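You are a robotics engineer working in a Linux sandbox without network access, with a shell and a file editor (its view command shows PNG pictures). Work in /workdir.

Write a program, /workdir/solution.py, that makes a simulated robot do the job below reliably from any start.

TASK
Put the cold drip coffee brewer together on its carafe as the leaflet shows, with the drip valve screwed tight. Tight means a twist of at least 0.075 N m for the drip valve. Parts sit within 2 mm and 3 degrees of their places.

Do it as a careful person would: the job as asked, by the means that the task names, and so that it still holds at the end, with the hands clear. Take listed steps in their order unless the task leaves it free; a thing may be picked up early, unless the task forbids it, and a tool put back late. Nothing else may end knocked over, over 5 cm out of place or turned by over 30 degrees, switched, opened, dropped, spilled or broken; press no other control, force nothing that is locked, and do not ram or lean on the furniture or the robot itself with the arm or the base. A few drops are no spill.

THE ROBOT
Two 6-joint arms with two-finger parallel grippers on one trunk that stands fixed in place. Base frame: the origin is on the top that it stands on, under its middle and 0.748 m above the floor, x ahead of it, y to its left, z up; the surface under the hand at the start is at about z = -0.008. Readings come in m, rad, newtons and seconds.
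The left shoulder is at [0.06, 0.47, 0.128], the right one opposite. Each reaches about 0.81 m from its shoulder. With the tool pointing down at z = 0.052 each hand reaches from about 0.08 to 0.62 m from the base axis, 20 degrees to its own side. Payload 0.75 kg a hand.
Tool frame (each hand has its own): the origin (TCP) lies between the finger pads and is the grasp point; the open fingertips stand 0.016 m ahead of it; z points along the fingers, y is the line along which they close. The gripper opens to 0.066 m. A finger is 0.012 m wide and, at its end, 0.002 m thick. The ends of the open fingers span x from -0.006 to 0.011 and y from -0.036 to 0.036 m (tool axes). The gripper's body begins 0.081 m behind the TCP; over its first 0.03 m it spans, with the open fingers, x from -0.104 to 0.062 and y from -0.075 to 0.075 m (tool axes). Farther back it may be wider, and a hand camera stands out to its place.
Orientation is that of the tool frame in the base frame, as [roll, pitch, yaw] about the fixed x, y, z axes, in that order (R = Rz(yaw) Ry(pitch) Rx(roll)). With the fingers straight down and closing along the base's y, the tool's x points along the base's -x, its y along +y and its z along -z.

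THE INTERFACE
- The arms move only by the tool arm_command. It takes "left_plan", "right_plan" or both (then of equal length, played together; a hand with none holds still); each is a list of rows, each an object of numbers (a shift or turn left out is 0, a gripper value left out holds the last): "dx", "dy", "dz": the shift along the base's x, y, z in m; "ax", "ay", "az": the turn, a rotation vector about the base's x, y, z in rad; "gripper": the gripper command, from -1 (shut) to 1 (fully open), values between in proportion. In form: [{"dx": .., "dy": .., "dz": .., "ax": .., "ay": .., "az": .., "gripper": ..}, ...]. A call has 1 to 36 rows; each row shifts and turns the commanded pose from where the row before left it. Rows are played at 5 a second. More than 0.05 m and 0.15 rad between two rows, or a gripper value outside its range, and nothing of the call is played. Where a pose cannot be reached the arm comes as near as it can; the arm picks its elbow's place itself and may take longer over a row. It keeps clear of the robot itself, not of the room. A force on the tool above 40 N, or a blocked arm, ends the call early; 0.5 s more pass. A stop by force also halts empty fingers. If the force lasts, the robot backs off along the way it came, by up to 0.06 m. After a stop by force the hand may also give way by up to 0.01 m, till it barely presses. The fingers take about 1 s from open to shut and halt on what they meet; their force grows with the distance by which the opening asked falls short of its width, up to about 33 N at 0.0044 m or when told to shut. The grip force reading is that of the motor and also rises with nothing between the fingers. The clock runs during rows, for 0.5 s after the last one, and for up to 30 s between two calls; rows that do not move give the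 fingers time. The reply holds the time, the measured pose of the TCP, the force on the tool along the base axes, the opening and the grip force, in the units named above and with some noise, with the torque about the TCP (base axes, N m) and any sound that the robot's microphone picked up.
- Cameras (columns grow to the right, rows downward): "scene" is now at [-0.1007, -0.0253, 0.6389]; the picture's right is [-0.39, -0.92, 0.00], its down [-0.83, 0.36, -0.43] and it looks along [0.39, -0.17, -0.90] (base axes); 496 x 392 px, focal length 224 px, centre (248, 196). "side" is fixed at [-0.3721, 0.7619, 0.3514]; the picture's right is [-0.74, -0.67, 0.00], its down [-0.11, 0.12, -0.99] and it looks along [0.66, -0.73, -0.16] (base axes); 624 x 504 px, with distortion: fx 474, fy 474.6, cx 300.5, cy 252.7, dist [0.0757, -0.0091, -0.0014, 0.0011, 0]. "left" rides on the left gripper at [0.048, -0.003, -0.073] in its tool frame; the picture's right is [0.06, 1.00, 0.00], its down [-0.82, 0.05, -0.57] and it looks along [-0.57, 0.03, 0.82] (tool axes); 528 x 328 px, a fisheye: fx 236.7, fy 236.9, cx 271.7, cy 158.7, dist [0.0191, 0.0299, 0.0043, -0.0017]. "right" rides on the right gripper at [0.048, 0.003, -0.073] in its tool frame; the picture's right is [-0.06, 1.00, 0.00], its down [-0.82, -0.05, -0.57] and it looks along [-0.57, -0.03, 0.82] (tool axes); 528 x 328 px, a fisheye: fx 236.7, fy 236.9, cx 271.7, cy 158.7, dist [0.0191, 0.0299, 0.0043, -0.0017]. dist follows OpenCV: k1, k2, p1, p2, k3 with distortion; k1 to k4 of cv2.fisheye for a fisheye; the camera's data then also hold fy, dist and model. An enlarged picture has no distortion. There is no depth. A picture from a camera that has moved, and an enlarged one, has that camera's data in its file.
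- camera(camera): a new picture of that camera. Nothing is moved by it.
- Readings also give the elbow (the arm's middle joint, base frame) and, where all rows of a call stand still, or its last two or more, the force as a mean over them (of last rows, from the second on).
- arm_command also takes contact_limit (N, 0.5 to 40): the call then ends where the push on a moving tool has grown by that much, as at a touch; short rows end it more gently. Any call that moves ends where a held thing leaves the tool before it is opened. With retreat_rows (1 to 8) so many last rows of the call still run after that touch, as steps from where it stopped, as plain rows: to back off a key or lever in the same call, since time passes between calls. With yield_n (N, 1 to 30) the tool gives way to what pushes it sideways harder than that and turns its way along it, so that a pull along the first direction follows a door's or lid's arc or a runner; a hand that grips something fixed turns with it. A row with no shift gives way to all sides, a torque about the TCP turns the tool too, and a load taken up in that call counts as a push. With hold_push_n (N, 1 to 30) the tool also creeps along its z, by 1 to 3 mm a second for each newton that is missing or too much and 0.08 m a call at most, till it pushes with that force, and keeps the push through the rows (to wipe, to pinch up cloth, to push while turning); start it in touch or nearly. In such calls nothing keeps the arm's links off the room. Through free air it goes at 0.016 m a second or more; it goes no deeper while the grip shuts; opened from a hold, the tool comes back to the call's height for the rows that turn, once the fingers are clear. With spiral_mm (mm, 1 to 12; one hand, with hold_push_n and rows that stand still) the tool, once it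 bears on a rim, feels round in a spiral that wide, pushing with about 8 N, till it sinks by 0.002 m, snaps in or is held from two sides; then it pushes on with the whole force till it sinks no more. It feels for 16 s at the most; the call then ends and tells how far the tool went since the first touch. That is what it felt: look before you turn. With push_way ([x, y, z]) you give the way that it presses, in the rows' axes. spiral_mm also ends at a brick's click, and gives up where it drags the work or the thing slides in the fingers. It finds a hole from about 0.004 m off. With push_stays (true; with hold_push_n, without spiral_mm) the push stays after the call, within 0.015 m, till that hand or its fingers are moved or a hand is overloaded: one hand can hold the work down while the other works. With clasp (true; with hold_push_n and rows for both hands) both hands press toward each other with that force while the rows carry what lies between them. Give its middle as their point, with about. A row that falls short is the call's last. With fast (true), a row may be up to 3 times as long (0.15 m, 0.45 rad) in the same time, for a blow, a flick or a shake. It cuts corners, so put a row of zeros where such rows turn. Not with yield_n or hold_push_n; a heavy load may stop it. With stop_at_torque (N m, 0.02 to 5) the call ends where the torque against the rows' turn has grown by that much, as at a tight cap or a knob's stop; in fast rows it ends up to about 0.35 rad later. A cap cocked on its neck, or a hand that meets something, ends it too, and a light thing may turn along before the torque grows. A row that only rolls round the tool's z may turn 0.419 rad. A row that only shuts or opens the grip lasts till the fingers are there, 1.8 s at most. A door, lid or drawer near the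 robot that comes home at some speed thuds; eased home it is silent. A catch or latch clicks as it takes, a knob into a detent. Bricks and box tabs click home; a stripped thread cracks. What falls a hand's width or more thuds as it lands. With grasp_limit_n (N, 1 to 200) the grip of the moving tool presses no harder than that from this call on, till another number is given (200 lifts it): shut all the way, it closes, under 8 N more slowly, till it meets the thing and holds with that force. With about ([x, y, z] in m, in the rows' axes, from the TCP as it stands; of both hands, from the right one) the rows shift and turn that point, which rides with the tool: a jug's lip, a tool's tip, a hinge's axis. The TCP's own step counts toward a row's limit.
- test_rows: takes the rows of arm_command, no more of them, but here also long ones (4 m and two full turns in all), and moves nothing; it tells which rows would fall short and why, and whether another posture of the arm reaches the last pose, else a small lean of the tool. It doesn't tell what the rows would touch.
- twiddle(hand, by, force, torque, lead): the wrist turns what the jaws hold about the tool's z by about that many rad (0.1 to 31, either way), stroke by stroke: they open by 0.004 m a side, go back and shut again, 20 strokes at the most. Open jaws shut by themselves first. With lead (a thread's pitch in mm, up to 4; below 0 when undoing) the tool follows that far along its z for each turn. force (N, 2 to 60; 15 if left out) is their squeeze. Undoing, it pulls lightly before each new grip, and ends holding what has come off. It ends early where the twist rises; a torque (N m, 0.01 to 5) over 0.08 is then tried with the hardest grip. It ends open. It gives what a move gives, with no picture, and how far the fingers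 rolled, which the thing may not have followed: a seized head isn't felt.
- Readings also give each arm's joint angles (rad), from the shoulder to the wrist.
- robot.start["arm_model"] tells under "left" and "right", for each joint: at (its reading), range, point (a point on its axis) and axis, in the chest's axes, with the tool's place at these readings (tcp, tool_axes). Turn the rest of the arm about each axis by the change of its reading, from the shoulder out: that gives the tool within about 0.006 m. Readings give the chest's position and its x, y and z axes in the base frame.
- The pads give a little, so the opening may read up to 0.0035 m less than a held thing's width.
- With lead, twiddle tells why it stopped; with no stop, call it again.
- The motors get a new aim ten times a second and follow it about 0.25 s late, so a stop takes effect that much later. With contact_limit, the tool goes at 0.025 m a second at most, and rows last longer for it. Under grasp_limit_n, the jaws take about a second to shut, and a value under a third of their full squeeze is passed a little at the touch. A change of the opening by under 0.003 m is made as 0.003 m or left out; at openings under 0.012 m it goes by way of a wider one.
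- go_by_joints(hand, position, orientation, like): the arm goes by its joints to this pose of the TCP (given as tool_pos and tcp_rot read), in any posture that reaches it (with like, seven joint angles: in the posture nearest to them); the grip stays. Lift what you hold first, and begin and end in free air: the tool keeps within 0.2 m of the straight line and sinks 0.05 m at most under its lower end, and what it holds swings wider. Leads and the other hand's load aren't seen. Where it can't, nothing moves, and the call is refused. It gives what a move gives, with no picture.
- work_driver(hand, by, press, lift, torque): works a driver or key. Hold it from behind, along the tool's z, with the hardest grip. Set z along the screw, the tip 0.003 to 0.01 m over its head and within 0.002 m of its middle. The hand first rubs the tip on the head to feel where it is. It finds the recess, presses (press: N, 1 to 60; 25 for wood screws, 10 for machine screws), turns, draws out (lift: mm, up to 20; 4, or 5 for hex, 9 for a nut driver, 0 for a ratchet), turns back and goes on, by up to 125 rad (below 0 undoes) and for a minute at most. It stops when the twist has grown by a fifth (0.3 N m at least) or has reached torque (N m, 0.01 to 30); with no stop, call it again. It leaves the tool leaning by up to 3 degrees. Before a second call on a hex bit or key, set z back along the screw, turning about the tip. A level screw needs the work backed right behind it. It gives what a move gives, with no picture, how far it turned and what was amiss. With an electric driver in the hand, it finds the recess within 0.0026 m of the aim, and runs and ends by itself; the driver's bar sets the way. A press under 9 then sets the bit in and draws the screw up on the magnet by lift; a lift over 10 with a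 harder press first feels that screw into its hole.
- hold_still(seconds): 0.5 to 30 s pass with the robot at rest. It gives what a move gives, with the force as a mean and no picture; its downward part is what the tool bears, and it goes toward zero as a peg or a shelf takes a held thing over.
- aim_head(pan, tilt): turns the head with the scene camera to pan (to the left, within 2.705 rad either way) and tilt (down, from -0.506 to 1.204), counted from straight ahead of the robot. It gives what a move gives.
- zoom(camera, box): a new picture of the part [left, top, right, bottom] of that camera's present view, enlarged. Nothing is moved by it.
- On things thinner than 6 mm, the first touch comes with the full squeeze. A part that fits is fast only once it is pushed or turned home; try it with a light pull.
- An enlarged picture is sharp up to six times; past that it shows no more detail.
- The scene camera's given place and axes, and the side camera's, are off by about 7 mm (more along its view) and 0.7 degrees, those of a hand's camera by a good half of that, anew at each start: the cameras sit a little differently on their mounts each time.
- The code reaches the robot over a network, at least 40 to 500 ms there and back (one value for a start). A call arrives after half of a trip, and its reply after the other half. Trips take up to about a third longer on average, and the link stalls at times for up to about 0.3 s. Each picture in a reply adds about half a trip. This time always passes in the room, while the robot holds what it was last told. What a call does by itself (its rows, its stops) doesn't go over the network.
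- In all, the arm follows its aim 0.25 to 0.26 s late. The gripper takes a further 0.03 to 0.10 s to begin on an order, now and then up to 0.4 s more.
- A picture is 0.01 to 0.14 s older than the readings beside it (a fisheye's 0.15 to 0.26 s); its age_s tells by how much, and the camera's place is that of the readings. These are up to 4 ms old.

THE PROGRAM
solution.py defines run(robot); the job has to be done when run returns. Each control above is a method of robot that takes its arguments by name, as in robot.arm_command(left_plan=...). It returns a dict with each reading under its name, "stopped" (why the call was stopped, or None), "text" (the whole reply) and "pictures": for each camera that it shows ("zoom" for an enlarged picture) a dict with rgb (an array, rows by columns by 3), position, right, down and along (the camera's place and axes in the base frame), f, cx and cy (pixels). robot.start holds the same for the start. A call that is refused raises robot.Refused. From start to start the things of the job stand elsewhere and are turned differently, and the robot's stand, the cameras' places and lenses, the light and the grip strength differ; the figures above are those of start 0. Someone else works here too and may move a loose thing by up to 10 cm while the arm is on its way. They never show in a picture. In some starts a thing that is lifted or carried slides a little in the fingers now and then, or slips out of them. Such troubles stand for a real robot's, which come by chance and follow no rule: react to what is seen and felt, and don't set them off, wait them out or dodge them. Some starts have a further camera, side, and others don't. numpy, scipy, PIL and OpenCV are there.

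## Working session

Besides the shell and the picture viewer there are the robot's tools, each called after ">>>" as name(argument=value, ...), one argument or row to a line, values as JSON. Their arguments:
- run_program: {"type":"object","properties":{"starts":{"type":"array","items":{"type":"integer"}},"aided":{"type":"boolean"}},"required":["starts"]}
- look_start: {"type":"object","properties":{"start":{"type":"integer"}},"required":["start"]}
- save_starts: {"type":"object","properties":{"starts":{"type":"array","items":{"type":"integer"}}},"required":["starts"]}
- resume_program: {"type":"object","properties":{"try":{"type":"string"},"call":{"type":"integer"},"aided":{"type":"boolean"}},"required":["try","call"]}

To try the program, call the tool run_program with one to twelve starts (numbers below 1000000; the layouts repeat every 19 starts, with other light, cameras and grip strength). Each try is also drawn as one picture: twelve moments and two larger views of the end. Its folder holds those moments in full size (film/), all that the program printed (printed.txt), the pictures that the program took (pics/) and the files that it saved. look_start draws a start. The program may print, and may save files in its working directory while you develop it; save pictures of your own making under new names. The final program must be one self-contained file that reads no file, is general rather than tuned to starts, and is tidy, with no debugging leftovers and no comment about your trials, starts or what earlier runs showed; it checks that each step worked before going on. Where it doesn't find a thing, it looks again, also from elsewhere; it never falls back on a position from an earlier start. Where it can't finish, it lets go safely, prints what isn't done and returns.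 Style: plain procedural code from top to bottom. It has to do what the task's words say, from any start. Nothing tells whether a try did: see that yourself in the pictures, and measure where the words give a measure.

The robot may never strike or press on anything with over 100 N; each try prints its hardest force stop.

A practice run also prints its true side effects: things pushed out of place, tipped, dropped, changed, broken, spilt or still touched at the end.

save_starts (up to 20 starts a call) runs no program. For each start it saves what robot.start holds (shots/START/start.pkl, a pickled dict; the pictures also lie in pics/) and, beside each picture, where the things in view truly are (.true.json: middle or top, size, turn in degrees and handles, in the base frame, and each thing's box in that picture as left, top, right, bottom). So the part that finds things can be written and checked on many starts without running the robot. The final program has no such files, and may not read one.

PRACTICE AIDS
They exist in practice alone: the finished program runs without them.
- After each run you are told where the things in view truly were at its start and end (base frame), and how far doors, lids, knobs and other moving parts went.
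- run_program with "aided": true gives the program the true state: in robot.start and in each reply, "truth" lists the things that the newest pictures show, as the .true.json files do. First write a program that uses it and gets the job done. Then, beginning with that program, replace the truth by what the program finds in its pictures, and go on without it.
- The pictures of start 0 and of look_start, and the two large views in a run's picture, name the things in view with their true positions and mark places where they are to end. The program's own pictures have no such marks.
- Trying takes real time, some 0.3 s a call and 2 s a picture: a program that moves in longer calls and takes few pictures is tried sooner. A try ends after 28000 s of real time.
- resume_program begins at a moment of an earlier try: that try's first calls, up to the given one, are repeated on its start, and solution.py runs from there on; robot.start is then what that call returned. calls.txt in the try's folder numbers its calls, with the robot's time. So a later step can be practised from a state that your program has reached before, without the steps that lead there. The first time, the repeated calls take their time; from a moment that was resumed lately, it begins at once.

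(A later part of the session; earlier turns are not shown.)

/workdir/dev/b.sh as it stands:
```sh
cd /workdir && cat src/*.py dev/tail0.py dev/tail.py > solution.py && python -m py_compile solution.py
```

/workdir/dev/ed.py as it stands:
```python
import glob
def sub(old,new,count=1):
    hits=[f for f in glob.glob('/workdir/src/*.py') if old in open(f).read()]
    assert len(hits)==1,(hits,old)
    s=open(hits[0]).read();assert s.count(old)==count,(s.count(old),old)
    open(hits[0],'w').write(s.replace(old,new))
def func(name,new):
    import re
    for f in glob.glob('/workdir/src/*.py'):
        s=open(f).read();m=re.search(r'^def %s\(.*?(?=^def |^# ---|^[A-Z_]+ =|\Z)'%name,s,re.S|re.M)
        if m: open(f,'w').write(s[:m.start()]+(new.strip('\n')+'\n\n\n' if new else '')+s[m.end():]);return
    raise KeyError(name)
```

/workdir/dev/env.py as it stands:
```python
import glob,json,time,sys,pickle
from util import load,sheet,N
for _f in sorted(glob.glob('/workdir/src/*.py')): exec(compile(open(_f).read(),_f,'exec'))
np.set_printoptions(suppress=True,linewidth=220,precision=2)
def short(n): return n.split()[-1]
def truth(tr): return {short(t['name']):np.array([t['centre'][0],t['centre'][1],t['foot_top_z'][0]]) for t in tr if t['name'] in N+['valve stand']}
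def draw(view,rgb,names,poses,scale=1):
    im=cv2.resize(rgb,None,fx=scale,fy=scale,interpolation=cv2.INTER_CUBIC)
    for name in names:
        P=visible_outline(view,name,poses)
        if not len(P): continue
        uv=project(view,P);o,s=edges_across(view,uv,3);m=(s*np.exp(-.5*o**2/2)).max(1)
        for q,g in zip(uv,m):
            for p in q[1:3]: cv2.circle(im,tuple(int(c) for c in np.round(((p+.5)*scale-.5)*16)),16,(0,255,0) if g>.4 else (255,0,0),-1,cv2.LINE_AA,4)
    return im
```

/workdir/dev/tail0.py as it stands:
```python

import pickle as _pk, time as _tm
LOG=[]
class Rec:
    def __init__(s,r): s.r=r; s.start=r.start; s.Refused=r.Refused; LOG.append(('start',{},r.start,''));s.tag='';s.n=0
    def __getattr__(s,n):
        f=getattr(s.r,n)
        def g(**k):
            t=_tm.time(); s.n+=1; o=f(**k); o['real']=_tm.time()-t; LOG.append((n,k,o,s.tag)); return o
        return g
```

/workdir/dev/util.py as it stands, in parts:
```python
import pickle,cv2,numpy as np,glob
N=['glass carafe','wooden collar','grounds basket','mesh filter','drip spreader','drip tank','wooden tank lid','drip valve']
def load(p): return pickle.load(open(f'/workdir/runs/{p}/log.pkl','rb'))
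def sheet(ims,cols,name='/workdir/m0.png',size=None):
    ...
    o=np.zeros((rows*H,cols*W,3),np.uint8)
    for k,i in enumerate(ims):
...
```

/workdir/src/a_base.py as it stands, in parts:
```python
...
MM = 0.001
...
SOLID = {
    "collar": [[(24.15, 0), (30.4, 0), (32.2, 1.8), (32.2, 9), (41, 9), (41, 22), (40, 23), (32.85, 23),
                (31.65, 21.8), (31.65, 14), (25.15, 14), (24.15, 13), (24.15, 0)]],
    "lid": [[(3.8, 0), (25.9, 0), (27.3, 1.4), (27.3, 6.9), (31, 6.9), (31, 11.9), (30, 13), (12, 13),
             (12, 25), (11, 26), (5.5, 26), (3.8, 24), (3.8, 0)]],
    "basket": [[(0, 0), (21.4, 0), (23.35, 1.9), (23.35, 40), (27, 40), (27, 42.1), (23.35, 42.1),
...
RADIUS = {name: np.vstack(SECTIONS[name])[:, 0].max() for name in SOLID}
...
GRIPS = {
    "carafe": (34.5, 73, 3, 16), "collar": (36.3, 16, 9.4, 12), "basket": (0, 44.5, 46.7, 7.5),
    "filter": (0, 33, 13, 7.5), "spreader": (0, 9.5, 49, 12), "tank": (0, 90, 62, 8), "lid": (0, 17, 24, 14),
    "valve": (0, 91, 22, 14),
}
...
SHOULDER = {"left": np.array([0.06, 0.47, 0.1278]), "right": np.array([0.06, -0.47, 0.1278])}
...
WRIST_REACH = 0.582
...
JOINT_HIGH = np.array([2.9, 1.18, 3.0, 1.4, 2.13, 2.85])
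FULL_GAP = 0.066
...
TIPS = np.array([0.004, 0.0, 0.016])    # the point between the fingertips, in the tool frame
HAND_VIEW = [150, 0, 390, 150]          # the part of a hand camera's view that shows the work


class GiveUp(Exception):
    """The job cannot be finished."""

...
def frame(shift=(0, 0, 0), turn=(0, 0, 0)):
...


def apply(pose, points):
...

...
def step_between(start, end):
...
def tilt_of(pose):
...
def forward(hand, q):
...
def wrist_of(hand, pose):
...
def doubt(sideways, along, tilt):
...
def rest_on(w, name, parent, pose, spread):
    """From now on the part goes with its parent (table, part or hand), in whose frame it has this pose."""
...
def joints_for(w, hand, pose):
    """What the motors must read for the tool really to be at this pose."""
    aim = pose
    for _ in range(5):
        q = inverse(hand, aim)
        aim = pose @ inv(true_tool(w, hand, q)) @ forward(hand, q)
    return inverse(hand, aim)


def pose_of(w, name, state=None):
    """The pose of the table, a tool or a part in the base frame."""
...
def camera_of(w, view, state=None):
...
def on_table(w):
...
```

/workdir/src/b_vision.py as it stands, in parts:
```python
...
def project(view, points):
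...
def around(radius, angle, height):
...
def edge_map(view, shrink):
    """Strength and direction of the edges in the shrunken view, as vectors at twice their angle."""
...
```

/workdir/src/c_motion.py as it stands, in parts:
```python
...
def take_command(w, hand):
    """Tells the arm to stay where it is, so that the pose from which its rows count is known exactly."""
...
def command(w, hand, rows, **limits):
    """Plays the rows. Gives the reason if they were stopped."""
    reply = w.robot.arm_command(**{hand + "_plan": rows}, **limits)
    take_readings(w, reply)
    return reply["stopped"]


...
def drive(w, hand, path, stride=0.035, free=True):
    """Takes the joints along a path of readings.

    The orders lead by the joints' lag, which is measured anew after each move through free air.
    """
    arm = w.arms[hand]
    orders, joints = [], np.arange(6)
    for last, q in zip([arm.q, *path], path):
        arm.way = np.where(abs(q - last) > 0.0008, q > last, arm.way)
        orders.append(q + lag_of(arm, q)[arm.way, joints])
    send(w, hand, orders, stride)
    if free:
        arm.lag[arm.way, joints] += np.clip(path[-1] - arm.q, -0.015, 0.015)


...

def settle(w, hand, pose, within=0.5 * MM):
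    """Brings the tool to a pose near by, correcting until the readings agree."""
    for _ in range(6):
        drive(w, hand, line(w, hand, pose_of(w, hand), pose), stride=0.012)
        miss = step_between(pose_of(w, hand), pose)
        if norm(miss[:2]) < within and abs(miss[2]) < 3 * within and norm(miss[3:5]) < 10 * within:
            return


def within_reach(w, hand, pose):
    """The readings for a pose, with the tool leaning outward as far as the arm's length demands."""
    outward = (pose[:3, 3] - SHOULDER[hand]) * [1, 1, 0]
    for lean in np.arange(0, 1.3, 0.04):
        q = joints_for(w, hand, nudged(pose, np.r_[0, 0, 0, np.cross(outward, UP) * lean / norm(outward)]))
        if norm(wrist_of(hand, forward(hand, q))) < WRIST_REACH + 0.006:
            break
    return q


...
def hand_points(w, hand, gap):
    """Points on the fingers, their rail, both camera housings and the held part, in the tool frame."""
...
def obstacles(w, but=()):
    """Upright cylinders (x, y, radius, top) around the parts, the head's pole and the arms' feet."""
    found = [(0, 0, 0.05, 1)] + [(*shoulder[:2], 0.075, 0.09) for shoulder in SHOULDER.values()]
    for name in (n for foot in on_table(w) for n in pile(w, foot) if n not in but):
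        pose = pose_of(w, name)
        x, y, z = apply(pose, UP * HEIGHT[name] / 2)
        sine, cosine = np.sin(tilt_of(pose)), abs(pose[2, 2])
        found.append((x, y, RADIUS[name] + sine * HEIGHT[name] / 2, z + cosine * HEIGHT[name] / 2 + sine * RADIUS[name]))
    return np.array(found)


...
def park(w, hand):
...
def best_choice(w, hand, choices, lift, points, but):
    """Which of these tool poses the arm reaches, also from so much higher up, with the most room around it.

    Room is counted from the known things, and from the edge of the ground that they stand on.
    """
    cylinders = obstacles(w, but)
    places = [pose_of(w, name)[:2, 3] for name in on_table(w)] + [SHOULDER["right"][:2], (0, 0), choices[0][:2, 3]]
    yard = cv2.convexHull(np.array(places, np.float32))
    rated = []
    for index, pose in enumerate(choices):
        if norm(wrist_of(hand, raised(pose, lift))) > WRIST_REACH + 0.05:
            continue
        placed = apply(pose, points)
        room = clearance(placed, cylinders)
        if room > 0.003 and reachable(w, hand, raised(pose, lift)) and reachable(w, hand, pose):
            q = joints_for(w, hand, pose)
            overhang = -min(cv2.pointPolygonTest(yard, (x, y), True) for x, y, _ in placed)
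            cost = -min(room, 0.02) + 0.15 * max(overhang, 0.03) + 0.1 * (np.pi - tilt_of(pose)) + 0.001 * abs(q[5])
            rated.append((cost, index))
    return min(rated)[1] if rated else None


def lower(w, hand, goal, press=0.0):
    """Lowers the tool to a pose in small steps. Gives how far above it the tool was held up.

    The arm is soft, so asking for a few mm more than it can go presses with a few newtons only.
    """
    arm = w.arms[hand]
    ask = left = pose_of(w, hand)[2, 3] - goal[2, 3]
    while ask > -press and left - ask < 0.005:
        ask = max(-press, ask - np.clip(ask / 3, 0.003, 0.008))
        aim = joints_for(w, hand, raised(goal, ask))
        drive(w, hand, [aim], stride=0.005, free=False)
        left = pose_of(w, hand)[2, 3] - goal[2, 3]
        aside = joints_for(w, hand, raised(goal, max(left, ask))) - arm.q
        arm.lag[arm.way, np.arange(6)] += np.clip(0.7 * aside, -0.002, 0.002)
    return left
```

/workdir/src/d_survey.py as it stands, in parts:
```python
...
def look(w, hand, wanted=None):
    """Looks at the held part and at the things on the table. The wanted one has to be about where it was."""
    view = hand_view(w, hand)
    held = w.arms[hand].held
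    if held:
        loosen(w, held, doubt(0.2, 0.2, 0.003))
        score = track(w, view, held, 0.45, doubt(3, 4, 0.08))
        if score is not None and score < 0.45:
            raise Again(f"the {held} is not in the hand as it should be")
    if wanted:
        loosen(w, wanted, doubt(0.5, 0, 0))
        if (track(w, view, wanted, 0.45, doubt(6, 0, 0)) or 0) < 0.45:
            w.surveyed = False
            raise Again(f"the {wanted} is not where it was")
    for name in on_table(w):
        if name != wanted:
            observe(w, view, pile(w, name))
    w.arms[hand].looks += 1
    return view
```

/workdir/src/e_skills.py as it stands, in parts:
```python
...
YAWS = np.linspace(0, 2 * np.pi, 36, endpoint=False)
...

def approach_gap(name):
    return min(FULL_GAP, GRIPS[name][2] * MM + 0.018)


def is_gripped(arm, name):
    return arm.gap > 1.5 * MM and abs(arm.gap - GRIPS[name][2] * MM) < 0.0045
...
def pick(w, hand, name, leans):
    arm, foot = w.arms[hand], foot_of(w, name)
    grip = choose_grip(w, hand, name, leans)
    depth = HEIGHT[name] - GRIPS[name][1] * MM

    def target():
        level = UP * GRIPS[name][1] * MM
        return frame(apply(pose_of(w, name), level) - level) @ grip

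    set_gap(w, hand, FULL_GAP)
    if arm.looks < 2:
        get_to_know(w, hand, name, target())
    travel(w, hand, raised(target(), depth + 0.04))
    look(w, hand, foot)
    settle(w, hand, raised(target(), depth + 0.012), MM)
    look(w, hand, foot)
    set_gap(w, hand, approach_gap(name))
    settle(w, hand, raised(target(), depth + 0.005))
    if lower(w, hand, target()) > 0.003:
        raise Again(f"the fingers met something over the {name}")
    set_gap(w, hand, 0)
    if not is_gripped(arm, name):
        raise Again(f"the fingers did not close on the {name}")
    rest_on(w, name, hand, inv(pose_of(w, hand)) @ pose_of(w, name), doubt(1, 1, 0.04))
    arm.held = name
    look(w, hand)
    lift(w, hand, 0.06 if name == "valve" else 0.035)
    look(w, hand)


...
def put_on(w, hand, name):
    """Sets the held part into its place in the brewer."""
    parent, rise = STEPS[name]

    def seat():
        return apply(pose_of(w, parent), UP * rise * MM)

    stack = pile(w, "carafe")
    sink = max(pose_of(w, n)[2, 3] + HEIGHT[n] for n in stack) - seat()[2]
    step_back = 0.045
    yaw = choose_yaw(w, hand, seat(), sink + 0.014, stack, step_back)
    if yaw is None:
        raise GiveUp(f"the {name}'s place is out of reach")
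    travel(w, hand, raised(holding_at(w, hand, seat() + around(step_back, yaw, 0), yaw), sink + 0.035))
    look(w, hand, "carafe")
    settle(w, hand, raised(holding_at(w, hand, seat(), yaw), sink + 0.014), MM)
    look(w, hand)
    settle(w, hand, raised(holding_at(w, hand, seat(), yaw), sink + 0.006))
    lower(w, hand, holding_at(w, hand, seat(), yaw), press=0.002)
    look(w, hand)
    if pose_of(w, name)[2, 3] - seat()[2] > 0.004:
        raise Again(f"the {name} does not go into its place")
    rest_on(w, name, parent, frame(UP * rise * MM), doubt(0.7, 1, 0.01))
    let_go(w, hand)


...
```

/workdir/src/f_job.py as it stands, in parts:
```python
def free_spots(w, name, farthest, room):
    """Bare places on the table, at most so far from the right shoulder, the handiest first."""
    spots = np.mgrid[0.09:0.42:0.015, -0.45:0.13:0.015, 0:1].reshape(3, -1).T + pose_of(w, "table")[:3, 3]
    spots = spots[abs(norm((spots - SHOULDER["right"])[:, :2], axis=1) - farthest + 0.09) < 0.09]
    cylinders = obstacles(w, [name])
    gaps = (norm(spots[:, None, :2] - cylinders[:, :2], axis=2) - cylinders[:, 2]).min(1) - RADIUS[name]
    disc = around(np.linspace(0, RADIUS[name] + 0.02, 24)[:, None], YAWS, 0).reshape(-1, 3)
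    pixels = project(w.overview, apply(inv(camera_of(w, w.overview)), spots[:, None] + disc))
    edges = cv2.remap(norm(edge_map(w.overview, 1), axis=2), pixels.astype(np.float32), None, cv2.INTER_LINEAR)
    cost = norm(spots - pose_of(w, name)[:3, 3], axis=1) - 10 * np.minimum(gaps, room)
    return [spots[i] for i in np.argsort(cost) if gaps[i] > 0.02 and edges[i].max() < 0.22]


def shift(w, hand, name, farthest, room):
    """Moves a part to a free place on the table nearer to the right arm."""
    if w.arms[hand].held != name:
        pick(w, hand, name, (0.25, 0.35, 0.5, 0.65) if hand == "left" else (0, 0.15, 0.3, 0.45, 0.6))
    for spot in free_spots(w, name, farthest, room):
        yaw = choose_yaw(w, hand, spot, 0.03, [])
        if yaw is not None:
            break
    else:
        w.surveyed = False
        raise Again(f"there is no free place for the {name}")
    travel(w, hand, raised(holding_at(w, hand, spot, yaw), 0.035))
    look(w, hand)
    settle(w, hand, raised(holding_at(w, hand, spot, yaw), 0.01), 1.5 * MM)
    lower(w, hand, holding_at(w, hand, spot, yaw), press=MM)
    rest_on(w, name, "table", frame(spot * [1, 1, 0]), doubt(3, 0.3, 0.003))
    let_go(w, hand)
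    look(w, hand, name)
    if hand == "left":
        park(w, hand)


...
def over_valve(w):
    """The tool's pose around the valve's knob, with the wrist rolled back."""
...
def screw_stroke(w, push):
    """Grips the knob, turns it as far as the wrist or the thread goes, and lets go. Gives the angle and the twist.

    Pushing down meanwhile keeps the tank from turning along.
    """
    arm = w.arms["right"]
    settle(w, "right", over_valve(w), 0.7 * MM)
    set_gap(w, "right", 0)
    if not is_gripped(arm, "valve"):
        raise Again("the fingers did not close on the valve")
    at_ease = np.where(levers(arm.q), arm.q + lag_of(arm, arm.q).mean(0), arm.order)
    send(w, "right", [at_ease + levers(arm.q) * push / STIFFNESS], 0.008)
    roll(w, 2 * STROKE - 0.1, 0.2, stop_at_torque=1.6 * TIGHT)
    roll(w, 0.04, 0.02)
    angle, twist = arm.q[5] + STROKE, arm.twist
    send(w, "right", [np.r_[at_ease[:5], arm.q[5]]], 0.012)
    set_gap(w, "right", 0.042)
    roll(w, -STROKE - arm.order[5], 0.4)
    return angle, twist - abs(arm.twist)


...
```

```bash
cd /workdir/dev && cat > k3.py <<'E'
from k1 import *
L=load(sys.argv[1]);R=[tuple(map(int,a.split('-'))) for a in sys.argv[2:]]
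for n,k,o,t in L:
    if n=='drive' and any(a<=k['call']<=b for a,b in R):
        h=k['hand'];f=lambda v:' '.join('%5.1f'%(x*1000) for x in v[:5])
        print(k['call'],'ask',f(k['goal']-k['q0']),'| miss',f(k['q']-k['goal']),'| lag',f(k['order']-k['q']),'|',f(step_between(forward(h,k['goal']),forward(h,k['q']))[:3]))
E
python k3.py 018_start2 29-40 109-120 81-87; python - <<'E'
from env import *
C=[l for l in load('018_start2') if l[0] not in('obs','drive')]
for i in(223,224):
    o=C[i][2];print(len(C[i][1]['left_plan']),o['time_s'],o['left_tool_pos'],o['left_joint angles'],[ (k,o[k]) for k in o if k not in C[100][2] and k not in C[99][2]]);print([l for l in o['text'].split('\n') if not l.startswith(('left_','right_','chest','head','time'))])
E
```

```text
30 ask  -0.9   8.5  28.8   0.9 -32.4 | miss   0.4   4.9 -12.5   0.5   9.8 | lag  -4.0  -6.0   0.9   2.2  -5.3 |   0.1   0.7   1.2
31 ask  -0.4  -4.9  12.5  -0.5  -9.8 | miss  -0.9   2.9   4.4   1.1  -1.2 | lag  -3.0 -45.8  -3.5   1.1  -4.2 |  -0.2  -0.9  -2.8
32 ask   0.9  -2.9  -4.4  -1.1   1.2 | miss  -0.8   2.3  -7.9   0.5   6.5 | lag   1.0 -48.1 -14.6  -1.8   3.3 |   0.5   0.1   1.2
33 ask   0.8  -2.3   7.9  -0.5  -6.5 | miss  -1.1   1.2  -4.7   0.8  -0.8 | lag   2.1 -49.3   1.2  -2.5  -3.4 |   1.0   0.7   0.8
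34 ask   1.1  -1.2   4.7  -0.8   0.8 | miss  -1.0  -5.7   7.8   0.8  -5.9 | lag   3.1 -43.6  -6.6  -3.4   2.5 |   0.1  -0.6   0.7
35 ask   1.0   5.7  -7.8  -0.8   5.9 | miss   0.8   0.6  -1.8  -1.5   2.1 | lag   2.3  -6.6 -12.8  -1.9   1.1 |  -0.1   0.0   0.3
36 ask  -0.8   1.3  16.9   1.5 -19.1 | miss  -1.8   3.0 -12.4   0.4  10.1 | lag  -1.2  -9.6   5.7   0.7  -7.6 |   1.1   0.1   2.1
37 ask   1.8  -1.5  22.4  -0.4 -21.7 | miss  -1.5   0.1  -4.1   0.2   5.9 | lag   3.8 -43.7  -0.5   0.6  -5.4 |   0.5  -0.6   1.2
38 ask   1.5   1.3  11.8  -0.2 -14.9 | miss  -0.3  -1.0  -0.1   2.4   0.2 | lag   3.6  -7.6  -3.8  -1.7  -1.3 |  -0.3   0.2   0.5
39 ask   0.2   2.4   7.5  -2.4  -9.1 | miss   0.5  -1.9  -7.7   0.5   6.4 | lag   3.1  -6.2   2.9  -2.3  -6.5 |   0.0   0.7   3.3
40 ask  -0.5   2.7  11.7  -0.5 -11.3 | miss   0.4  -3.6  -3.5   0.5   2.9 | lag   2.8  -4.2  -1.7  -2.7  -1.0 |  -0.1   0.5   2.9
82 ask   6.0   1.6  17.0  -3.5 -23.6 | miss   4.6  -0.9   3.5  -4.0  -2.2 | lag   0.8   1.9  -4.9   0.9   3.2 |  -0.5  -0.5  -0.7
83 ask  -4.6   0.9  -3.5   4.0   2.2 | miss   5.0   0.1  -3.8  -4.1  -1.3 | lag  -6.7   1.7 -16.9   2.4   5.6 |  -0.5   1.6   1.0
84 ask  -5.0  -0.1   3.8   4.1   1.3 | miss  -4.8   0.5  -0.1   3.8  -1.2 | lag  -1.9   1.2  -4.9  -1.4   6.8 |   0.6   0.2  -0.2
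85 ask   4.8  -0.5   0.1  -3.8   1.2 | miss  -4.8   0.0   0.8   3.8  -1.6 | lag   5.6   1.2  -5.7  -2.9   8.4 |   0.6  -0.0  -0.3
86 ask   4.8  -0.0  -0.8  -3.8   1.6 | miss  -4.2  -0.7   1.5   3.3  -2.5 | lag   9.8   1.9  -7.1  -6.2  10.9 |   0.5  -0.0  -0.3
87 ask   4.2   0.7  -1.5  -3.3   2.5 | miss   4.3   3.1  -4.3  -3.8   8.9 | lag   5.5  -1.2 -12.5  -2.4   2.0 |  -0.4  -0.3   0.4
110 ask   1.2   7.8   8.7  -2.6 -14.9 | miss  -2.2  -1.5   5.0   3.5  -6.0 | lag   2.8  -5.8  -1.0  -5.1  -1.5 |  -0.5  -0.4  -0.6
111 ask   2.2   1.5  -5.0  -3.5   6.0 | miss  -0.0   4.5  -2.2  -2.0   4.4 | lag   2.8 -10.3  -9.8  -3.1  -2.4 |  -0.6   0.1  -2.0
112 ask   0.0  -4.5   2.2   2.0  -4.4 | miss   1.8   4.3   4.7  -1.9  -8.1 | lag   1.0 -43.4  -5.7   1.9   6.7 |   0.5   0.4  -3.6
113 ask  -1.8  -4.3  -4.7   1.9   8.1 | miss  -3.3   4.1   3.8   5.3  -5.4 | lag  -0.3 -47.4 -13.6  -3.4   2.9 |  -0.8  -0.5  -3.3
114 ask   3.3  -4.1  -3.8  -5.3   5.4 | miss  -1.5   2.6   0.3  -0.7   3.0 | lag   2.5 -50.0 -13.9  -2.4  -0.0 |  -1.2  -0.1  -1.7
115 ask   1.5  -2.6  -0.3   0.7  -3.0 | miss  -0.2  -1.7  -1.5   0.3   3.8 | lag   2.7 -48.4 -12.4  -2.7   2.9 |  -0.2   0.1   1.2
116 ask   0.2   5.0   7.2  -0.4 -12.9 | miss   2.1  -5.9   0.3  -0.8  -0.7 | lag   0.6  -4.4  -5.9  -1.8   3.6 |   1.0   0.4   3.2
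117 ask  -2.1   9.0   4.9   0.7  -7.5 | miss   2.0  -3.9  -2.6  -6.8   3.4 | lag  -2.3  -4.5  -5.1   4.8   1.5 |   0.1  -0.3   2.8
118 ask  -1.9   7.0   7.5   6.7 -11.5 | miss   1.7   0.1 -10.2  -6.4   9.1 | lag  -3.4  -7.8   1.0   3.0  -2.2 |   0.7  -0.9   2.9
119 ask  -1.7   3.1  15.1   6.3 -17.1 | miss   1.8  -2.6  -8.4  -6.3   9.9 | lag  -4.8  -7.2   1.2   4.9  -3.7 |   0.4  -0.5   3.7
120 ask  -1.8   2.7   8.6   6.3 -10.2 | miss  -1.6  -3.1  -6.6  -0.1   8.2 | lag  -2.6  -7.6   1.0   0.8  -1.9 |  -0.3  -1.0   3.6
36 354.7 [0.3093, 0.3684, 0.4507] [0.401, -0.115, 0.0, 0.89, -0.024, 2.192, -0.019] [('left hand out of reach, approached as far as the arm can', 'row 31 (row 31: joint 5 at its end (1 is at the shoulder); short by 0.012 m and 0.052 rad)')]
['left hand out of reach, approached as far as the arm can: row 31 (row 31: joint 5 at its end (1 is at the shoulder); short by 0.012 m and 0.052 rad)', "left joints allow a turn about the tool's z of: [2.967, -2.967]"]
8 356.9 [0.3085, 0.375, 0.2864] [0.386, -0.403, 0.0, 1.787, -0.026, 1.585, -0.037] []
["left joints allow a turn about the tool's z of: [2.967, -2.967]"]
```

```bash
cd /workdir/dev && cat > p2.py <<'E'
from ed import *
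sub('''    return reply["stopped"]
''','''    return reply["stopped"] or ("the arm fell short" if "hand out of reach" in reply["text"] else None)
''')
sub('abs(q - last) > 0.0008','abs(q - last) > 0.0012')
sub('np.clip(path[-1] - arm.q, -0.015, 0.015)','np.clip(0.7 * (path[-1] - arm.q), -0.01, 0.01)')
sub('within=0.5 * MM','within=0.8 * MM')
sub('    for _ in range(6):\n        drive','    for _ in range(5):\n        drive')
sub('depth + 0.012), MM)','depth + 0.012), 2 * MM)');sub('sink + 0.014), MM)','sink + 0.014), 2 * MM)');sub('over_valve(w), 0.7 * MM)','over_valve(w))');sub('0.01), 1.5 * MM)','0.01), 2 * MM)')
sub('''< WRIST_REACH + 0.006:''','''< WRIST_REACH + 0.006 and q[4] < JOINT_HIGH[4] + 0.02:''')
sub('[(0, 0, 0.05, 1)]','[(0, 0, 0.035, 1)]')
sub('''    cylinders = obstacles(w, but)
    places''','''    cylinders = obstacles(w, but)
    cylinders[0, 2] += 0.03
    places''')
sub('''    while ask > -press and left - ask < 0.005:
        ask = max(-press, ask - np.clip(ask / 3, 0.003, 0.008))
''','''    while (ask > -press or left > MM) and left > -press and left - ask < 0.006:
        ask -= np.clip((ask + press) / 2.2, 0.002, 0.009)
''')
sub('np.clip(0.7 * aside','np.clip(0.5 * aside')
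sub('''            w.surveyed = False


def keep''','''            w.surveyed = False
        take_command(w, hand)


def keep''')
E
python p2.py && bash b.sh
cat > t.sh <<'E'
# t.sh RUN [from [to]] : trace without side observations
awk -v a=${2:-0} -v b=${3:-99999} '$1>=a&&$1<=b' /workdir/runs/$1*/trace.txt | grep -v 'obs [a-z+]* [01]\.[0-9]* d\|set_gap [1-9]' | sed 's/  */ /g; s/-0\.0\b/0/g; s/ 0\.0\b/ 0/g' | cut -c1-140
E
cat > sm.py <<'E'
import sys,glob,re,numpy as np,pickle
for d in sorted(glob.glob('/workdir/runs/%s*'%sys.argv[1])):
    print('==',d.split('/')[-1]);line='';sc={}
    for l in open(d+'/trace.txt'):
        p=l.split();n=p[0];s=' '.join(p)
        if p[1]=='STEP': line+=' %s@%s'%(re.findall(r"'(\w+)'",l)[-1][:6],n)
        if p[1]=='shift': line+='(%s)'%p[2][0]
        if p[1]=='!!': print('  ',s[:130])
        if p[1]=='screw_stroke': line+=' [%s %s]'%(p[2],p[3])
        if p[1]=='lower':
            v=[float(x) for x in re.findall(r'-?\d+\.\d',l)]
            if np.hypot(*v[:2])>2 or abs(v[2])>3: print('  ',s)
        if p[1]=='obs' and p[4]!='d' and p[4][0]!='[':
            v=[float(x) for x in re.findall(r'-?\d+\.\d',l.split(' d ')[1])];k=p[2] if '+' not in p[2] else p[2].strip('+')+'+'
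            sc.setdefault(k,[]).append(max(float(p[3]),float(p[4])))
            if float(p[4])>=max(.45,float(p[3])+.04): print('  ',s)
    print('  ',line);print('   min',' '.join('%s %.2f'%(k[:4]+'+'*('+' in k),min(v)) for k,v in sc.items()))
E
```

```text
(no output)
```

>>> run_program(
  starts=[2,3],
  aided=true,
)

```text
start 2: the program crashed; ended at 195 s after 129 calls; force stops 0; side effects: wj collar is still touched; picture: runs/019_start2/film.png
truly, at the start (base frame, m): glass carafe middle [0.377, -0.047, 0.04], turned 129.0 degrees; wooden collar middle [0.257, 0.088, 0.009], turned -109.0 degrees; grounds basket middle [0.445, 0.076, 0.024], turned 142.0 degrees; mesh filter middle [0.148, 0.23, 0.018], turned 52.0 degrees; drip spreader middle [0.352, 0.193, 0.006], turned 22.0 degrees; drip tank middle [0.424, -0.203, 0.051], turned -100.0 degrees; wooden tank lid middle [0.144, -0.088, 0.011], turned -71.0 degrees; drip valve middle [0.254, -0.232, 0.053], turned 81.0 degrees; valve stand middle [0.255, -0.232, 0.02], turned -99.0 degrees; small orange button middle [0.343, 0.316, 0.01], turned 86.0 degrees; ball top middle [0.431, 0.303, 0.022], turned 86.0 degrees; small black button middle [0.282, 0.321, 0.01], turned 86.0 degrees; small black button middle [0.347, 0.377, 0.01], turned 86.0 degrees; small orange button middle [0.287, 0.382, 0.01], turned 86.0 degrees; dust washer middle [0.436, 0.369, 0.019], turned 86.0 degrees; peg board middle [0.436, 0.367, 0.01], turned -94.0 degrees
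truly, at the end (base frame, m): glass carafe middle [0.121, -0.225, 0.04], turned 147.0 degrees; wooden collar middle [0.202, 0.089, 0.114], turned -106.0 degrees; grounds basket middle [0.445, 0.076, 0.024], turned 142.0 degrees; mesh filter middle [0.148, 0.23, 0.018], turned 52.0 degrees; drip spreader middle [0.352, 0.193, 0.006], turned 22.0 degrees; drip tank middle [0.424, -0.203, 0.051], turned -100.0 degrees; wooden tank lid middle [0.144, -0.088, 0.011], turned -71.0 degrees; drip valve middle [0.254, -0.232, 0.053], turned 81.0 degrees; small black button middle [0.291, 0.443, 0.01], turned 86.0 degrees; small black button middle [0.282, 0.321, 0.01], turned 86.0 degrees; small orange button middle [0.287, 0.382, 0.01], turned 86.0 degrees; small black button middle [0.352, 0.438, 0.01], turned 86.0 degrees; small black button middle [0.347, 0.377, 0.01], turned 86.0 degrees; small orange button middle [0.343, 0.316, 0.01], turned 86.0 degrees; shaft sleeve middle [0.44, 0.427, 0.02], turned 86.0 degrees; valve stand middle [0.255, -0.232, 0.02], turned -99.0 degrees
real 206 s, calls 172 s
Traceback (most recent call last):
  File "solution.py", line 1178, in run
    try: _run(r)
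         ~~~~^^^
  File "solution.py", line 1107, in run
    keep_trying(w, fit_part, name)
    ~~~~~~~~~~~^^^^^^^^^^^^^^^^^^^
  File "solution.py", line 1193, in keep_trying
    return _kt(w,step,*a)
  File "solution.py", line 1094, in keep_trying
    raise GiveUp(reason)
<run_path>.GiveUp: there is no free way

start 3: the program crashed; ended at 213 s after 116 calls; force stops 0; side effects: wj collar is still touched; picture: runs/019_start3/film.png
truly, at the start (base frame, m): glass carafe middle [0.343, 0.034, 0.041], turned -132.0 degrees; wooden collar middle [0.107, 0.099, 0.01], turned -92.0 degrees; grounds basket middle [0.25, -0.087, 0.025], turned 64.0 degrees; mesh filter middle [0.205, 0.195, 0.019], turned 172.0 degrees; drip spreader middle [0.133, -0.013, 0.007], turned 99.0 degrees; drip tank middle [0.407, -0.326, 0.052], turned 76.0 degrees; wooden tank lid middle [0.314, -0.173, 0.012], turned -8.0 degrees; drip valve middle [0.268, -0.31, 0.054], turned 116.0 degrees; tea set leaflet middle [0.434, -0.636, 0.131], turned -88.0 degrees; ball top middle [0.345, 0.248, 0.023], turned 92.0 degrees; small orange button middle [0.256, 0.252, 0.011], turned 92.0 degrees; dust washer middle [0.343, 0.314, 0.02], turned 92.0 degrees; small black button middle [0.195, 0.25, 0.011], turned 92.0 degrees; valve stand middle [0.269, -0.31, 0.021], turned -64.0 degrees; peg board middle [0.343, 0.312, 0.011], turned -88.0 degrees; small black button middle [0.254, 0.313, 0.011], turned 92.0 degrees
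truly, at the end (base frame, m): glass carafe middle [0.135, -0.151, 0.041], turned -143.0 degrees; wooden collar middle [0.111, 0.098, 0.131], turned -93.0 degrees; grounds basket middle [0.25, -0.087, 0.025], turned 64.0 degrees; mesh filter middle [0.205, 0.195, 0.019], turned 172.0 degrees; drip spreader middle [0.133, -0.013, 0.007], turned 99.0 degrees; drip tank middle [0.407, -0.326, 0.052], turned 76.0 degrees; wooden tank lid middle [0.314, -0.173, 0.012], turned -8.0 degrees; drip valve middle [0.268, -0.31, 0.054], turned 116.0 degrees; small black button middle [0.195, 0.25, 0.011], turned 92.0 degrees; small orange button middle [0.256, 0.252, 0.011], turned 92.0 degrees; small orange button middle [0.193, 0.311, 0.011], turned 92.0 degrees; arcade stick case middle [0.269, 0.575, 0.044], turned -88.0 degrees; small black button middle [0.252, 0.374, 0.011], turned 92.0 degrees; shaft sleeve middle [0.341, 0.372, 0.021], turned 92.0 degrees; small black button middle [0.191, 0.372, 0.011], turned 92.0 degrees; small black button middle [0.254, 0.313, 0.011], turned 92.0 degrees
real 211 s, calls 176 s
Traceback (most recent call last):
  File "solution.py", line 1178, in run
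    try: _run(r)
         ~~~~^^^
  File "solution.py", line 1107, in run
    keep_trying(w, fit_part, name)
    ~~~~~~~~~~~^^^^^^^^^^^^^^^^^^^
  File "solution.py", line 1193, in keep_trying
    return _kt(w,step,*a)
  File "solution.py", line 1094, in keep_trying
    raise GiveUp(reason)
<run_path>.GiveUp: there is no free way
```

```bash
cd /workdir/dev && python sm.py 019; bash t.sh 019_start2 48 122; bash t.sh 019_start3 105 110; python - <<'E'
import json
for i in (2,3):
    T=json.load(open(f'truth{i}.json'));print(len(T),[(k,v['centre'][:2],v['yaw']) for k,v in T.items() if 'leaf' in k])
E
ls ../shots | head -30; ls ../shots/3 ../shots/3/pics
```

```text
== 019_start2
   68 lower [-0.7 -0.3 -4.5][-0.2 0.1 0.0] n=5
   69 !! Again('the fingers did not close on the collar')
   91 !! Again('the collar is not where it was')
   123 !! Again('there is no free way')
   126 !! Again('there is no free way')
    stand_@2(r) collar@53
   min cara 0.54 coll 0.23
== 019_start3
   66 !! Again('the fingers did not close on the collar')
   107 !! Again('there is no free way')
   110 !! Again('there is no free way')
   113 !! Again('there is no free way')
    stand_@2(r) collar@49
   min cara 0.65 coll 0.77
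 49 lower [1.0 -0.4 -0.5][0.2 -0.1 0.1] n=4
 49 let_go right
 53 obs carafe 0.63 0.63 d [0.6 0.2 -1.1] on table [120.2 -224.8 0] ax [0.0 0]
 53 STEP ('fit_part', 'collar')
 53 pick right collar
 54 travel [228 63 82][-0.6 -0.3 13.6][1.2 -0.3 0.3] n=1
 55 obs collar 0.83 0.83 d [0.9 0.3 -0.2] on table [254.2 88.3 -0.2] ax [0.1 0]
 56 settle [1.3 -0.5 1.9][0.4 -0.2 0.1] n=1
 57 obs collar 0.84 0.84 d [0.1 0 0.2] on table [254.2 88.4 -0.2] ax [0.1 0]
 63 settle [-1.1 0.5 0][-0.1 0 0.1] n=5
 68 lower [-0.7 -0.3 -4.5][-0.2 0.1 0] n=5
 69 set_gap 0->16.3 n=1
 69 !! Again('the fingers did not close on the collar')
 69 back_off
 70 let_go right
 74 survey
 75 travel [250 -470 298][2.4 0.7 1.8][0.2 -0.1 0.1] n=1
 88 pick right collar
 90 travel [226 60 81][0.1 -1.5 1.5][0.2 -0.1 0] n=2
 91 obs collar 0.07 0.23 d [0.0 0 0] on table [252.4 85.5 -0.3] ax [0.1 -0.1]
 91 !! Again('the collar is not where it was')
 91 back_off
 93 survey
 94 travel [250 -470 298][-0.6 0 -0.9][0.2 0.5 0] n=1
 107 pick right collar
 109 travel [165 77 81][1.3 1.7 -1.7][0.0 -0.1 0] n=2
 110 obs collar 0.86 0.86 d [-2.1 -2.2 -0.4] on table [199.4 84.5 0] ax [0.0 0]
 111 settle [0.2 -0.4 1.4][0.2 -0.2 -0.2] n=1
 112 obs collar 0.86 0.86 d [-0.4 -0.6 -0.2] on table [199.2 84.1 0] ax [0.0 -0.1]
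 114 settle [-0.1 -0.5 1.4][0.2 -0.1 -0.1] n=1
 119 lower [0.3 0.3 -1.3][-0.1 -0.2 0.1] n=5
 120 set_gap 0->8.2 n=1
 121 obs collar 0.86 0.86 d [-0.5 1.0 0.4] on right [-0.9 -35.9 -2.1] ax [0.1 0.1]
 105 obs collar 0.77 0.77 d [1.9 0.6 0.4] on right [1.5 -36.0 -0.2] ax [-22.1 0.4]
 107 obs collar 0.85 0.85 d [0.1 0 0.2] on right [1.6 -36.0 -0.4] ax [-22.1 0.4]
 107 put_on right collar
 107 !! Again('there is no free way')
 107 back_off
 110 put_on right collar
 110 !! Again('there is no free way')
 110 back_off
14 []
15 [('tea set leaflet', [0.434, -0.636], -88.0)]
0
1
10
11
12
13
14
15
16
17
18
2
3
4
5
6
7
8
9
../shots/3:
pics
start.pkl

../shots/3/pics:
000_left.json
000_left.png
000_left.true.json
000_right.json
000_right.png
000_right.true.json
000_scene.json
000_scene.png
000_scene.true.json
000_side.json
000_side.png
000_side.true.json
```

```bash
cd /workdir/dev && python k3.py 019_start2 54-68; bash t.sh 019_start3 49 66; python k3.py 019_start3 60-65
```

```text
54 ask -200.6 1097.9 -1420.0   5.3 318.9 | miss   0.2 -29.8  10.4   1.8  -1.8 | lag  -3.6 -23.6 -13.5  -0.7  -1.0 |  -0.6  -0.3  13.5
56 ask  -2.1  42.6  59.3  -1.1 -80.3 | miss  -2.3  -9.9  12.4  -0.4 -10.2 | lag  -1.2   3.3 -22.8   0.2   8.7 |   1.3  -0.5   1.8
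59 ask   2.0  11.2   1.8   0.4  -8.3 | miss  -2.8  -2.8   2.1   0.4  -4.4 | lag   2.1   3.1 -21.2  -0.3  10.1 |   1.6   0.1   0.9
60 ask   2.8   2.8  -2.1  -0.4   4.4 | miss  -2.5  -0.1   5.1   0.2  -7.4 | lag   3.8   2.4 -25.4  -0.3  14.4 |   1.4  -0.2  -1.5
61 ask   2.5   0.1  -5.1  -0.2   7.4 | miss  -1.6   2.5   4.3   0.8  -2.0 | lag   4.7  -0.1 -28.2  -1.1  14.2 |   0.5  -1.1  -2.7
62 ask   1.6  -2.5  -4.3  -0.8   2.0 | miss   2.8  -2.4  -5.1  -2.7   8.6 | lag   1.4 -40.9 -21.8   1.8   5.0 |  -1.0   0.0   2.9
63 ask  -2.8   2.4   5.1   2.7  -8.6 | miss   2.4   2.0  -3.9  -0.5   3.0 | lag  -4.3  -1.4 -16.6   1.6   5.7 |  -1.1   0.5   0.0
64 ask  -2.4   1.7  15.1   0.5 -18.0 | miss   0.2   3.9  -9.0  -0.7   6.1 | lag  -3.8  -4.7  -8.8   2.1   0.5 |   0.2   0.6   0.5
65 ask  -0.2  -1.7  14.8   0.7 -14.1 | miss  -1.3   2.6  -3.4  -0.8   1.6 | lag  -2.4 -44.3 -12.4   2.6   3.0 |   0.9  -0.0  -0.4
66 ask   1.3  -1.1   7.2   0.8  -6.9 | miss   0.7   0.7  -1.4  -0.1   3.5 | lag   1.5 -43.6 -12.7   2.3   0.3 |  -0.5  -0.3   0.1
67 ask  -0.7   0.9   5.1   0.1  -8.8 | miss   1.0  -0.9  -3.8  -0.9   5.7 | lag   0.9 -42.4  -9.6   3.1  -3.5 |  -0.4   0.0   1.7
68 ask  -1.0   2.6   7.4   0.9 -10.9 | miss   0.8   4.3  -1.3   0.4   1.7 | lag   0.6  -7.1 -11.8   2.2  -0.2 |  -0.6  -0.3  -2.1
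 49 obs carafe 0.65 0.65 d [-0.3 0.2 -0.1] on table [135.0 -150.0 0] ax [0.0 0]
 49 STEP ('fit_part', 'collar')
 49 pick right collar
 51 travel [114 63 81][-1.5 -0.4 4.7][0.5 -0.5 0] n=2
 52 obs collar 0.83 0.83 d [0.5 1.4 -0.1] on table [105.4 98.7 -0.1] ax [0.1 0]
 53 settle [0.5 -0.5 -0.9][0.0 -0.2 -0.3] n=1
 54 obs collar 0.82 0.82 d [0 0 -0.1] on table [105.2 98.8 -0.1] ax [0.1 0]
 60 settle [-1.3 -0.2 -1.4][0.1 0.1 0] n=5
 65 lower [0.4 1.8 -0.4][0.3 0 -0.2] n=5
 66 set_gap 0->15.4 n=1
 66 !! Again('the fingers did not close on the collar')
 66 back_off
60 ask  -3.3   1.7   8.6  -0.1  -2.8 | miss   1.6  -2.0   8.8   2.1  -7.8 | lag  -2.0  -6.4 -11.3   3.2   7.0 |  -1.3  -0.2  -1.4
61 ask  -1.6   7.6   1.5  -2.0  -7.1 | miss   0.7  -1.2  -1.6   1.1   3.3 | lag  -2.2  -5.8  -7.1   1.3   1.3 |  -0.6  -0.1   1.2
62 ask  -0.7   3.7   5.7  -1.0  -9.5 | miss  -1.4  -1.2  -2.3   1.4   3.3 | lag  -0.5  -5.8  -6.5   0.4   1.2 |   0.5   0.0   1.4
63 ask   1.4   3.1   5.4  -1.3  -7.9 | miss  -1.5   3.2  -8.6   0.7   6.6 | lag   4.0 -10.3  -0.2   0.4  -2.1 |   0.8   0.4   0.8
64 ask   1.6  -1.2  11.6  -0.6 -11.2 | miss  -2.4   1.4  -8.7   2.1   5.1 | lag   5.5 -10.5   1.9  -1.3  -2.6 |   1.1   0.9   1.8
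65 ask   2.4   0.6  11.6  -2.0  -9.7 | miss  -0.4   1.6 -11.7   1.3   4.4 | lag   4.8 -12.4   6.9  -1.6  -2.3 |   0.4   1.8   2.4
```

View /workdir/start0/pics/000_side.png

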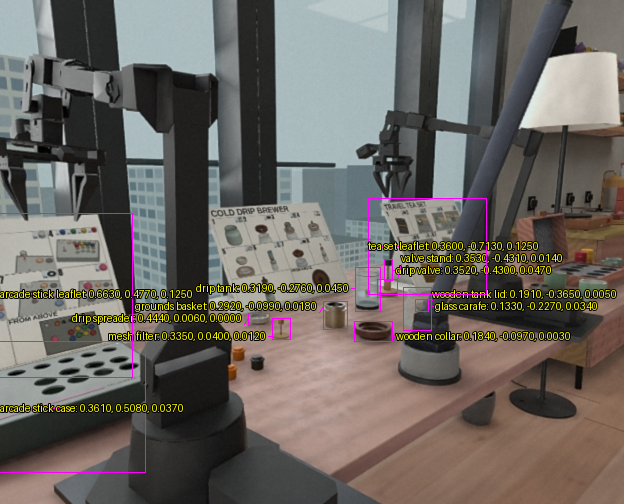

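```bash
cd /workdir/dev && cat > p3.py <<'E'
from ed import *
sub('''    found = [(0, 0, 0.035, 1)] + [(*shoulder[:2], 0.075, 0.09) for shoulder in SHOULDER.values()]
''','''    found = list(OWN_BODY)
''')
sub("around the parts, the head's pole and the arms' feet.","around the parts and the robot itself.")
sub('''HAND_VIEW = [150, 0, 390, 150]          # the part of a hand camera's view that shows the work
''','''HAND_VIEW = [150, 0, 390, 150]          # the part of a hand camera's view that shows the work
# Upright cylinders (x, y, radius, top) around the head's pole and the arms' feet.
OWN_BODY = [(0, 0, 0.055, 0.06), (0, 0, 0.035, 0.16), (-0.035, 0, 0.035, 1), (0.06, 0.47, 0.075, 0.18),
            (0.06, -0.47, 0.075, 0.18)]
''')
sub('cylinders[0, 2] += 0.03','cylinders[:len(OWN_BODY), 2] += 0.015')
sub('"collar": (36.3, 16, 9.4, 12)','"collar": (36.3, 17, 9.4, 11)')
func('approach_gap','''
def approach_gap(name):
    aside, _, width, play = GRIPS[name]
    return min(FULL_GAP, (width + (play if aside else 18)) * MM)
''')
sub('''            cost = -min(room, 0.02) + 0.15 * max(overhang, 0.03) + 0.1 * (np.pi - tilt_of(pose)) + 0.001 * abs(q[5])
''','''            strain = max(norm(wrist_of(hand, pose)), 0.555) + 0.1 * (np.pi - tilt_of(pose)) + 0.001 * abs(q[5])
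            cost = strain - min(room, 0.02) + 0.15 * max(overhang, 0.03)
''')
func('free_spots','''
def look_bare(w, spots, radius):
    """Around which of these places the head's last picture shows nothing but the table."""
    disc = around(np.linspace(0, radius, 24)[:, None], YAWS, 0).reshape(-1, 3)
    pixels = project(w.overview, apply(inv(camera_of(w, w.overview)), spots[:, None] + disc))
    edges = cv2.remap(norm(edge_map(w.overview, 1), axis=2), pixels.astype(np.float32), None, cv2.INTER_LINEAR)
    return edges.max(1) < 0.22


def free_spots(w, name, farthest, room):
    """Bare places on the table, at most so far from the right shoulder, the handiest first."""
    spots = np.mgrid[0.12:0.42:0.015, -0.45:0.13:0.015, 0:1].reshape(3, -1).T + pose_of(w, "table")[:3, 3]
    spots = spots[abs(norm((spots - SHOULDER["right"])[:, :2], axis=1) - farthest + 0.07) < 0.07]
    cylinders = obstacles(w, [name])
    gaps = (norm(spots[:, None, :2] - cylinders[:, :2], axis=2) - cylinders[:, 2]).min(1) - RADIUS[name]
    usable = (gaps > 0.02) & look_bare(w, spots, RADIUS[name] + 0.02)
    cost = norm(spots - pose_of(w, name)[:3, 3], axis=1) - 10 * np.minimum(gaps, room)
    return [spots[i] for i in np.argsort(cost) if usable[i]]
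''')
E
python p3.py; cat > mock.py <<'E'
import env
from env import *
G=vars(env)
def leafdist(P,t):
    a=np.radians(t['yaw']);d=P-np.r_[t['centre'][:2],t['foot_top_z'][0]];u=abs(d[:,0]*np.cos(a)+d[:,1]*np.sin(a));v=abs(-d[:,0]*np.sin(a)+d[:,1]*np.cos(a));s=t['size']
    if 'leaf' in t['name']: return np.maximum(np.maximum(u-s[0]/2,d[:,2]-s[2]),(v-.0965*(1-d[:,2]/.265))*.94).min()
    return np.maximum(np.maximum(u-s[0]/2,v-s[1]/2),d[:,2]-s[2]).min()
def sim(i,jit=0,seed=0,V=0):
    S=pickle.load(open(f'/workdir/shots/{i}/start.pkl','rb'));TT=json.load(open(f'truth{i}.json'));T=truth(TT.values());rg=np.random.default_rng(seed)
    other=[t for k,t in TT.items() if k not in N+['valve stand']];ev=[];worst={};st=SimpleNamespace(name=None,first=True)
    if len(T)<9: return print(i,'incomplete',set(SOLID)-set(T))
    if jit:
        n=rg.choice([k for k in T if k not in('valve','stand')])
        for _ in range(99):
            p=T[n]+around(rg.uniform(.04,.1),rg.uniform(0,7),0)
            if all(norm((p-T[k])[:2])>RADIUS[n]+RADIUS[k]+.015 for k in T if k!=n) and norm(p[:2])>.12 and .03<p[0]<.47 and all(leafdist(p[None],t)>RADIUS[n]+.01 for t in other): T[n]=p;ev.append(f'{n}->{p[:2].round(2)}');break
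    def note(k,v):
        if v<worst.get(k,(9,))[0]: worst[k]=(round(v*1000)/1000,st.name)
    def drive(w,h,path,**k):
        a=w.arms[h];pts=hand_points(w,h,a.gap);lim=np.array([3,1.8,3.1,1.55,2.19,2.96])
        for q0,q1 in zip([a.q,*path],path):
            if any(abs(q1)>lim) or q1[1]>1.22 or norm(wrist_of(h,forward(h,q1)))>.595: ev.append(f'LIM {st.name} {q1.round(2)}')
            if abs(q1-q0).max()>1: ev.append(f'JUMP {st.name} {(q1-q0).round(1)}')
            P=apply(forward(h,q1),pts);note('-z',-forward(h,q1)[2,3])
            for t in other: note(t['name'].split()[0] if 'leaf' in t['name'] else 'thing',leafdist(P,t))
        a.q=a.order=path[-1]
    def set_gap(w,h,g): w.arms[h].gap=min(g,FULL_GAP) or GRIPS[st.name][2]*MM
    def look(w,h,*a): w.arms[h].looks+=1
    def survey(w):
        for h in w.arms: park(w,h)
        if st.first:
            for n in on_table(w): rest_on(w,n,'table',frame(T[n]*[1,1,0]),doubt(0,0,0))
            w.mean[w.slot['table']]=T['carafe'][2]
        st.first=False;w.surveyed=True;st.seen=obstacles(w)[5:]
    def look_bare(w,spots,r):
        ok=np.array([all(leafdist(s[None],t)>r for t in other) for s in spots])
        for x,y,R,top in st.seen:
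            for f in np.linspace(0,1,5): c=np.array([-.1,0])+(np.array([x,y])-[-.1,0])*.64/(.64-top*f);ok&=norm(spots[:,:2]-c,axis=1)>R+r
        return ok
    def pick(w,h,n,*a):
        st.name=n;O['pick'](w,h,n,*a);l=np.pi-tilt_of(pose_of(w,h));ev.append(f'{h[0]}:{n[:3]}'+(f'{l:.1f}'[1:] if l>.05 else ''))
    def shift(w,h,n,*a):
        O['shift'](w,h,n,*a)
        if n=='carafe': ev.append(str(pose_of(w,n)[:2,3].round(2)))
    def screw_stroke(w,p): st.name='screw';G['settle'](w,'right',over_valve(w));return .1,1
    no=lambda *a,**k:None
    G.update(drive=drive,set_gap=set_gap,look=look,survey=survey,look_bare=look_bare,pick=pick,shift=shift,take_command=no,inspect=no,screw_stroke=screw_stroke,check_brewer=no,print=lambda *a:ev.append(' '.join(map(str,a))) if 'not' in str(a).lower() else 0)
    try: G['run'](SimpleNamespace(start=S,Refused=KeyError))
    except GiveUp as e: ev.append(f'GIVEUP {st.name} {e}')
    bad=[e for e in ev if e[:3] in('GIV','LIM','JUM') or ' not ' in e.lower() or e[:3]=='Not'];near={k:v for k,v in worst.items() if v[0]<.015 and k!='-z' or v[0]<-.39}
    if V or bad or near: print(i,seed,' '.join(dict.fromkeys(ev))[:230],near or '')
O=dict(G)
if __name__=='__main__':
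    for s in range(int(sys.argv[1]),int(sys.argv[2])):
        for i in map(int,sys.argv[3:]) if sys.argv[3:] else range(19): sim(i,s>0,s,s==0)
E
time python mock.py 0 1
```

```text
0 0 r:col r:bas l:fil.2 r:fil l:spr.2 r:spr r:tan r:lid r:val {'tea': (0.006, 'valve')}
1 0 r:col r:bas l:fil.3 r:fil r:spr r:tan r:lid r:val 
2 0 r:car [ 0.38 -0.34] r:col l:bas.3 r:bas l:fil.2 r:fil l:spr.2 r:spr r:tan r:lid r:val 
3 0 r:car [ 0.14 -0.15] r:col r:bas l:fil.2 r:fil r:spr r:tan r:lid r:val {'-z': (-0.481, 'collar')}
4 0 r:car [ 0.12 -0.11] r:col r:bas l:fil.2 r:fil r:spr r:tan r:lid r:val 
5 incomplete {'stand'}
6 0 r:car [ 0.27 -0.29] l:col.2 r:col r:bas r:fil l:spr.2 r:spr r:tan r:lid r:val 
7 0 r:car.5 [ 0.15 -0.23] r:col r:bas r:fil r:spr r:tan r:lid r:val 
8 0 r:col r:bas l:fil.3 r:fil l:spr.2 r:spr r:tan r:lid r:val 
9 incomplete {'stand'}
10 0 r:car [ 0.33 -0.26] l:col.2 r:col r:bas l:fil.3 r:fil r:spr r:tan r:lid r:val 
11 incomplete {'stand'}
12 incomplete {'stand'}
13 0 r:car [ 0.3  -0.45] r:col r:bas l:fil.2 r:fil r:spr r:tan r:lid r:val 
14 incomplete {'stand'}
15 0 r:col r:bas l:fil.3 r:fil l:spr.3 r:spr r:tan r:lid.3 r:val 
16 0 r:car [ 0.38 -0.4 ] r:col.3 l:bas.3 r:bas l:fil.2 r:fil r:spr.2 r:tan r:lid r:val 
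17 0 r:car [ 0.15 -0.12] l:col.2 r:col l:bas.2 r:bas l:fil.2 r:fil r:spr.2 r:tan r:lid r:val 
18 0 GIVEUP collar there is no free way 
real	1m27.172s
user	1m26.591s
sys	0m0.180s
```

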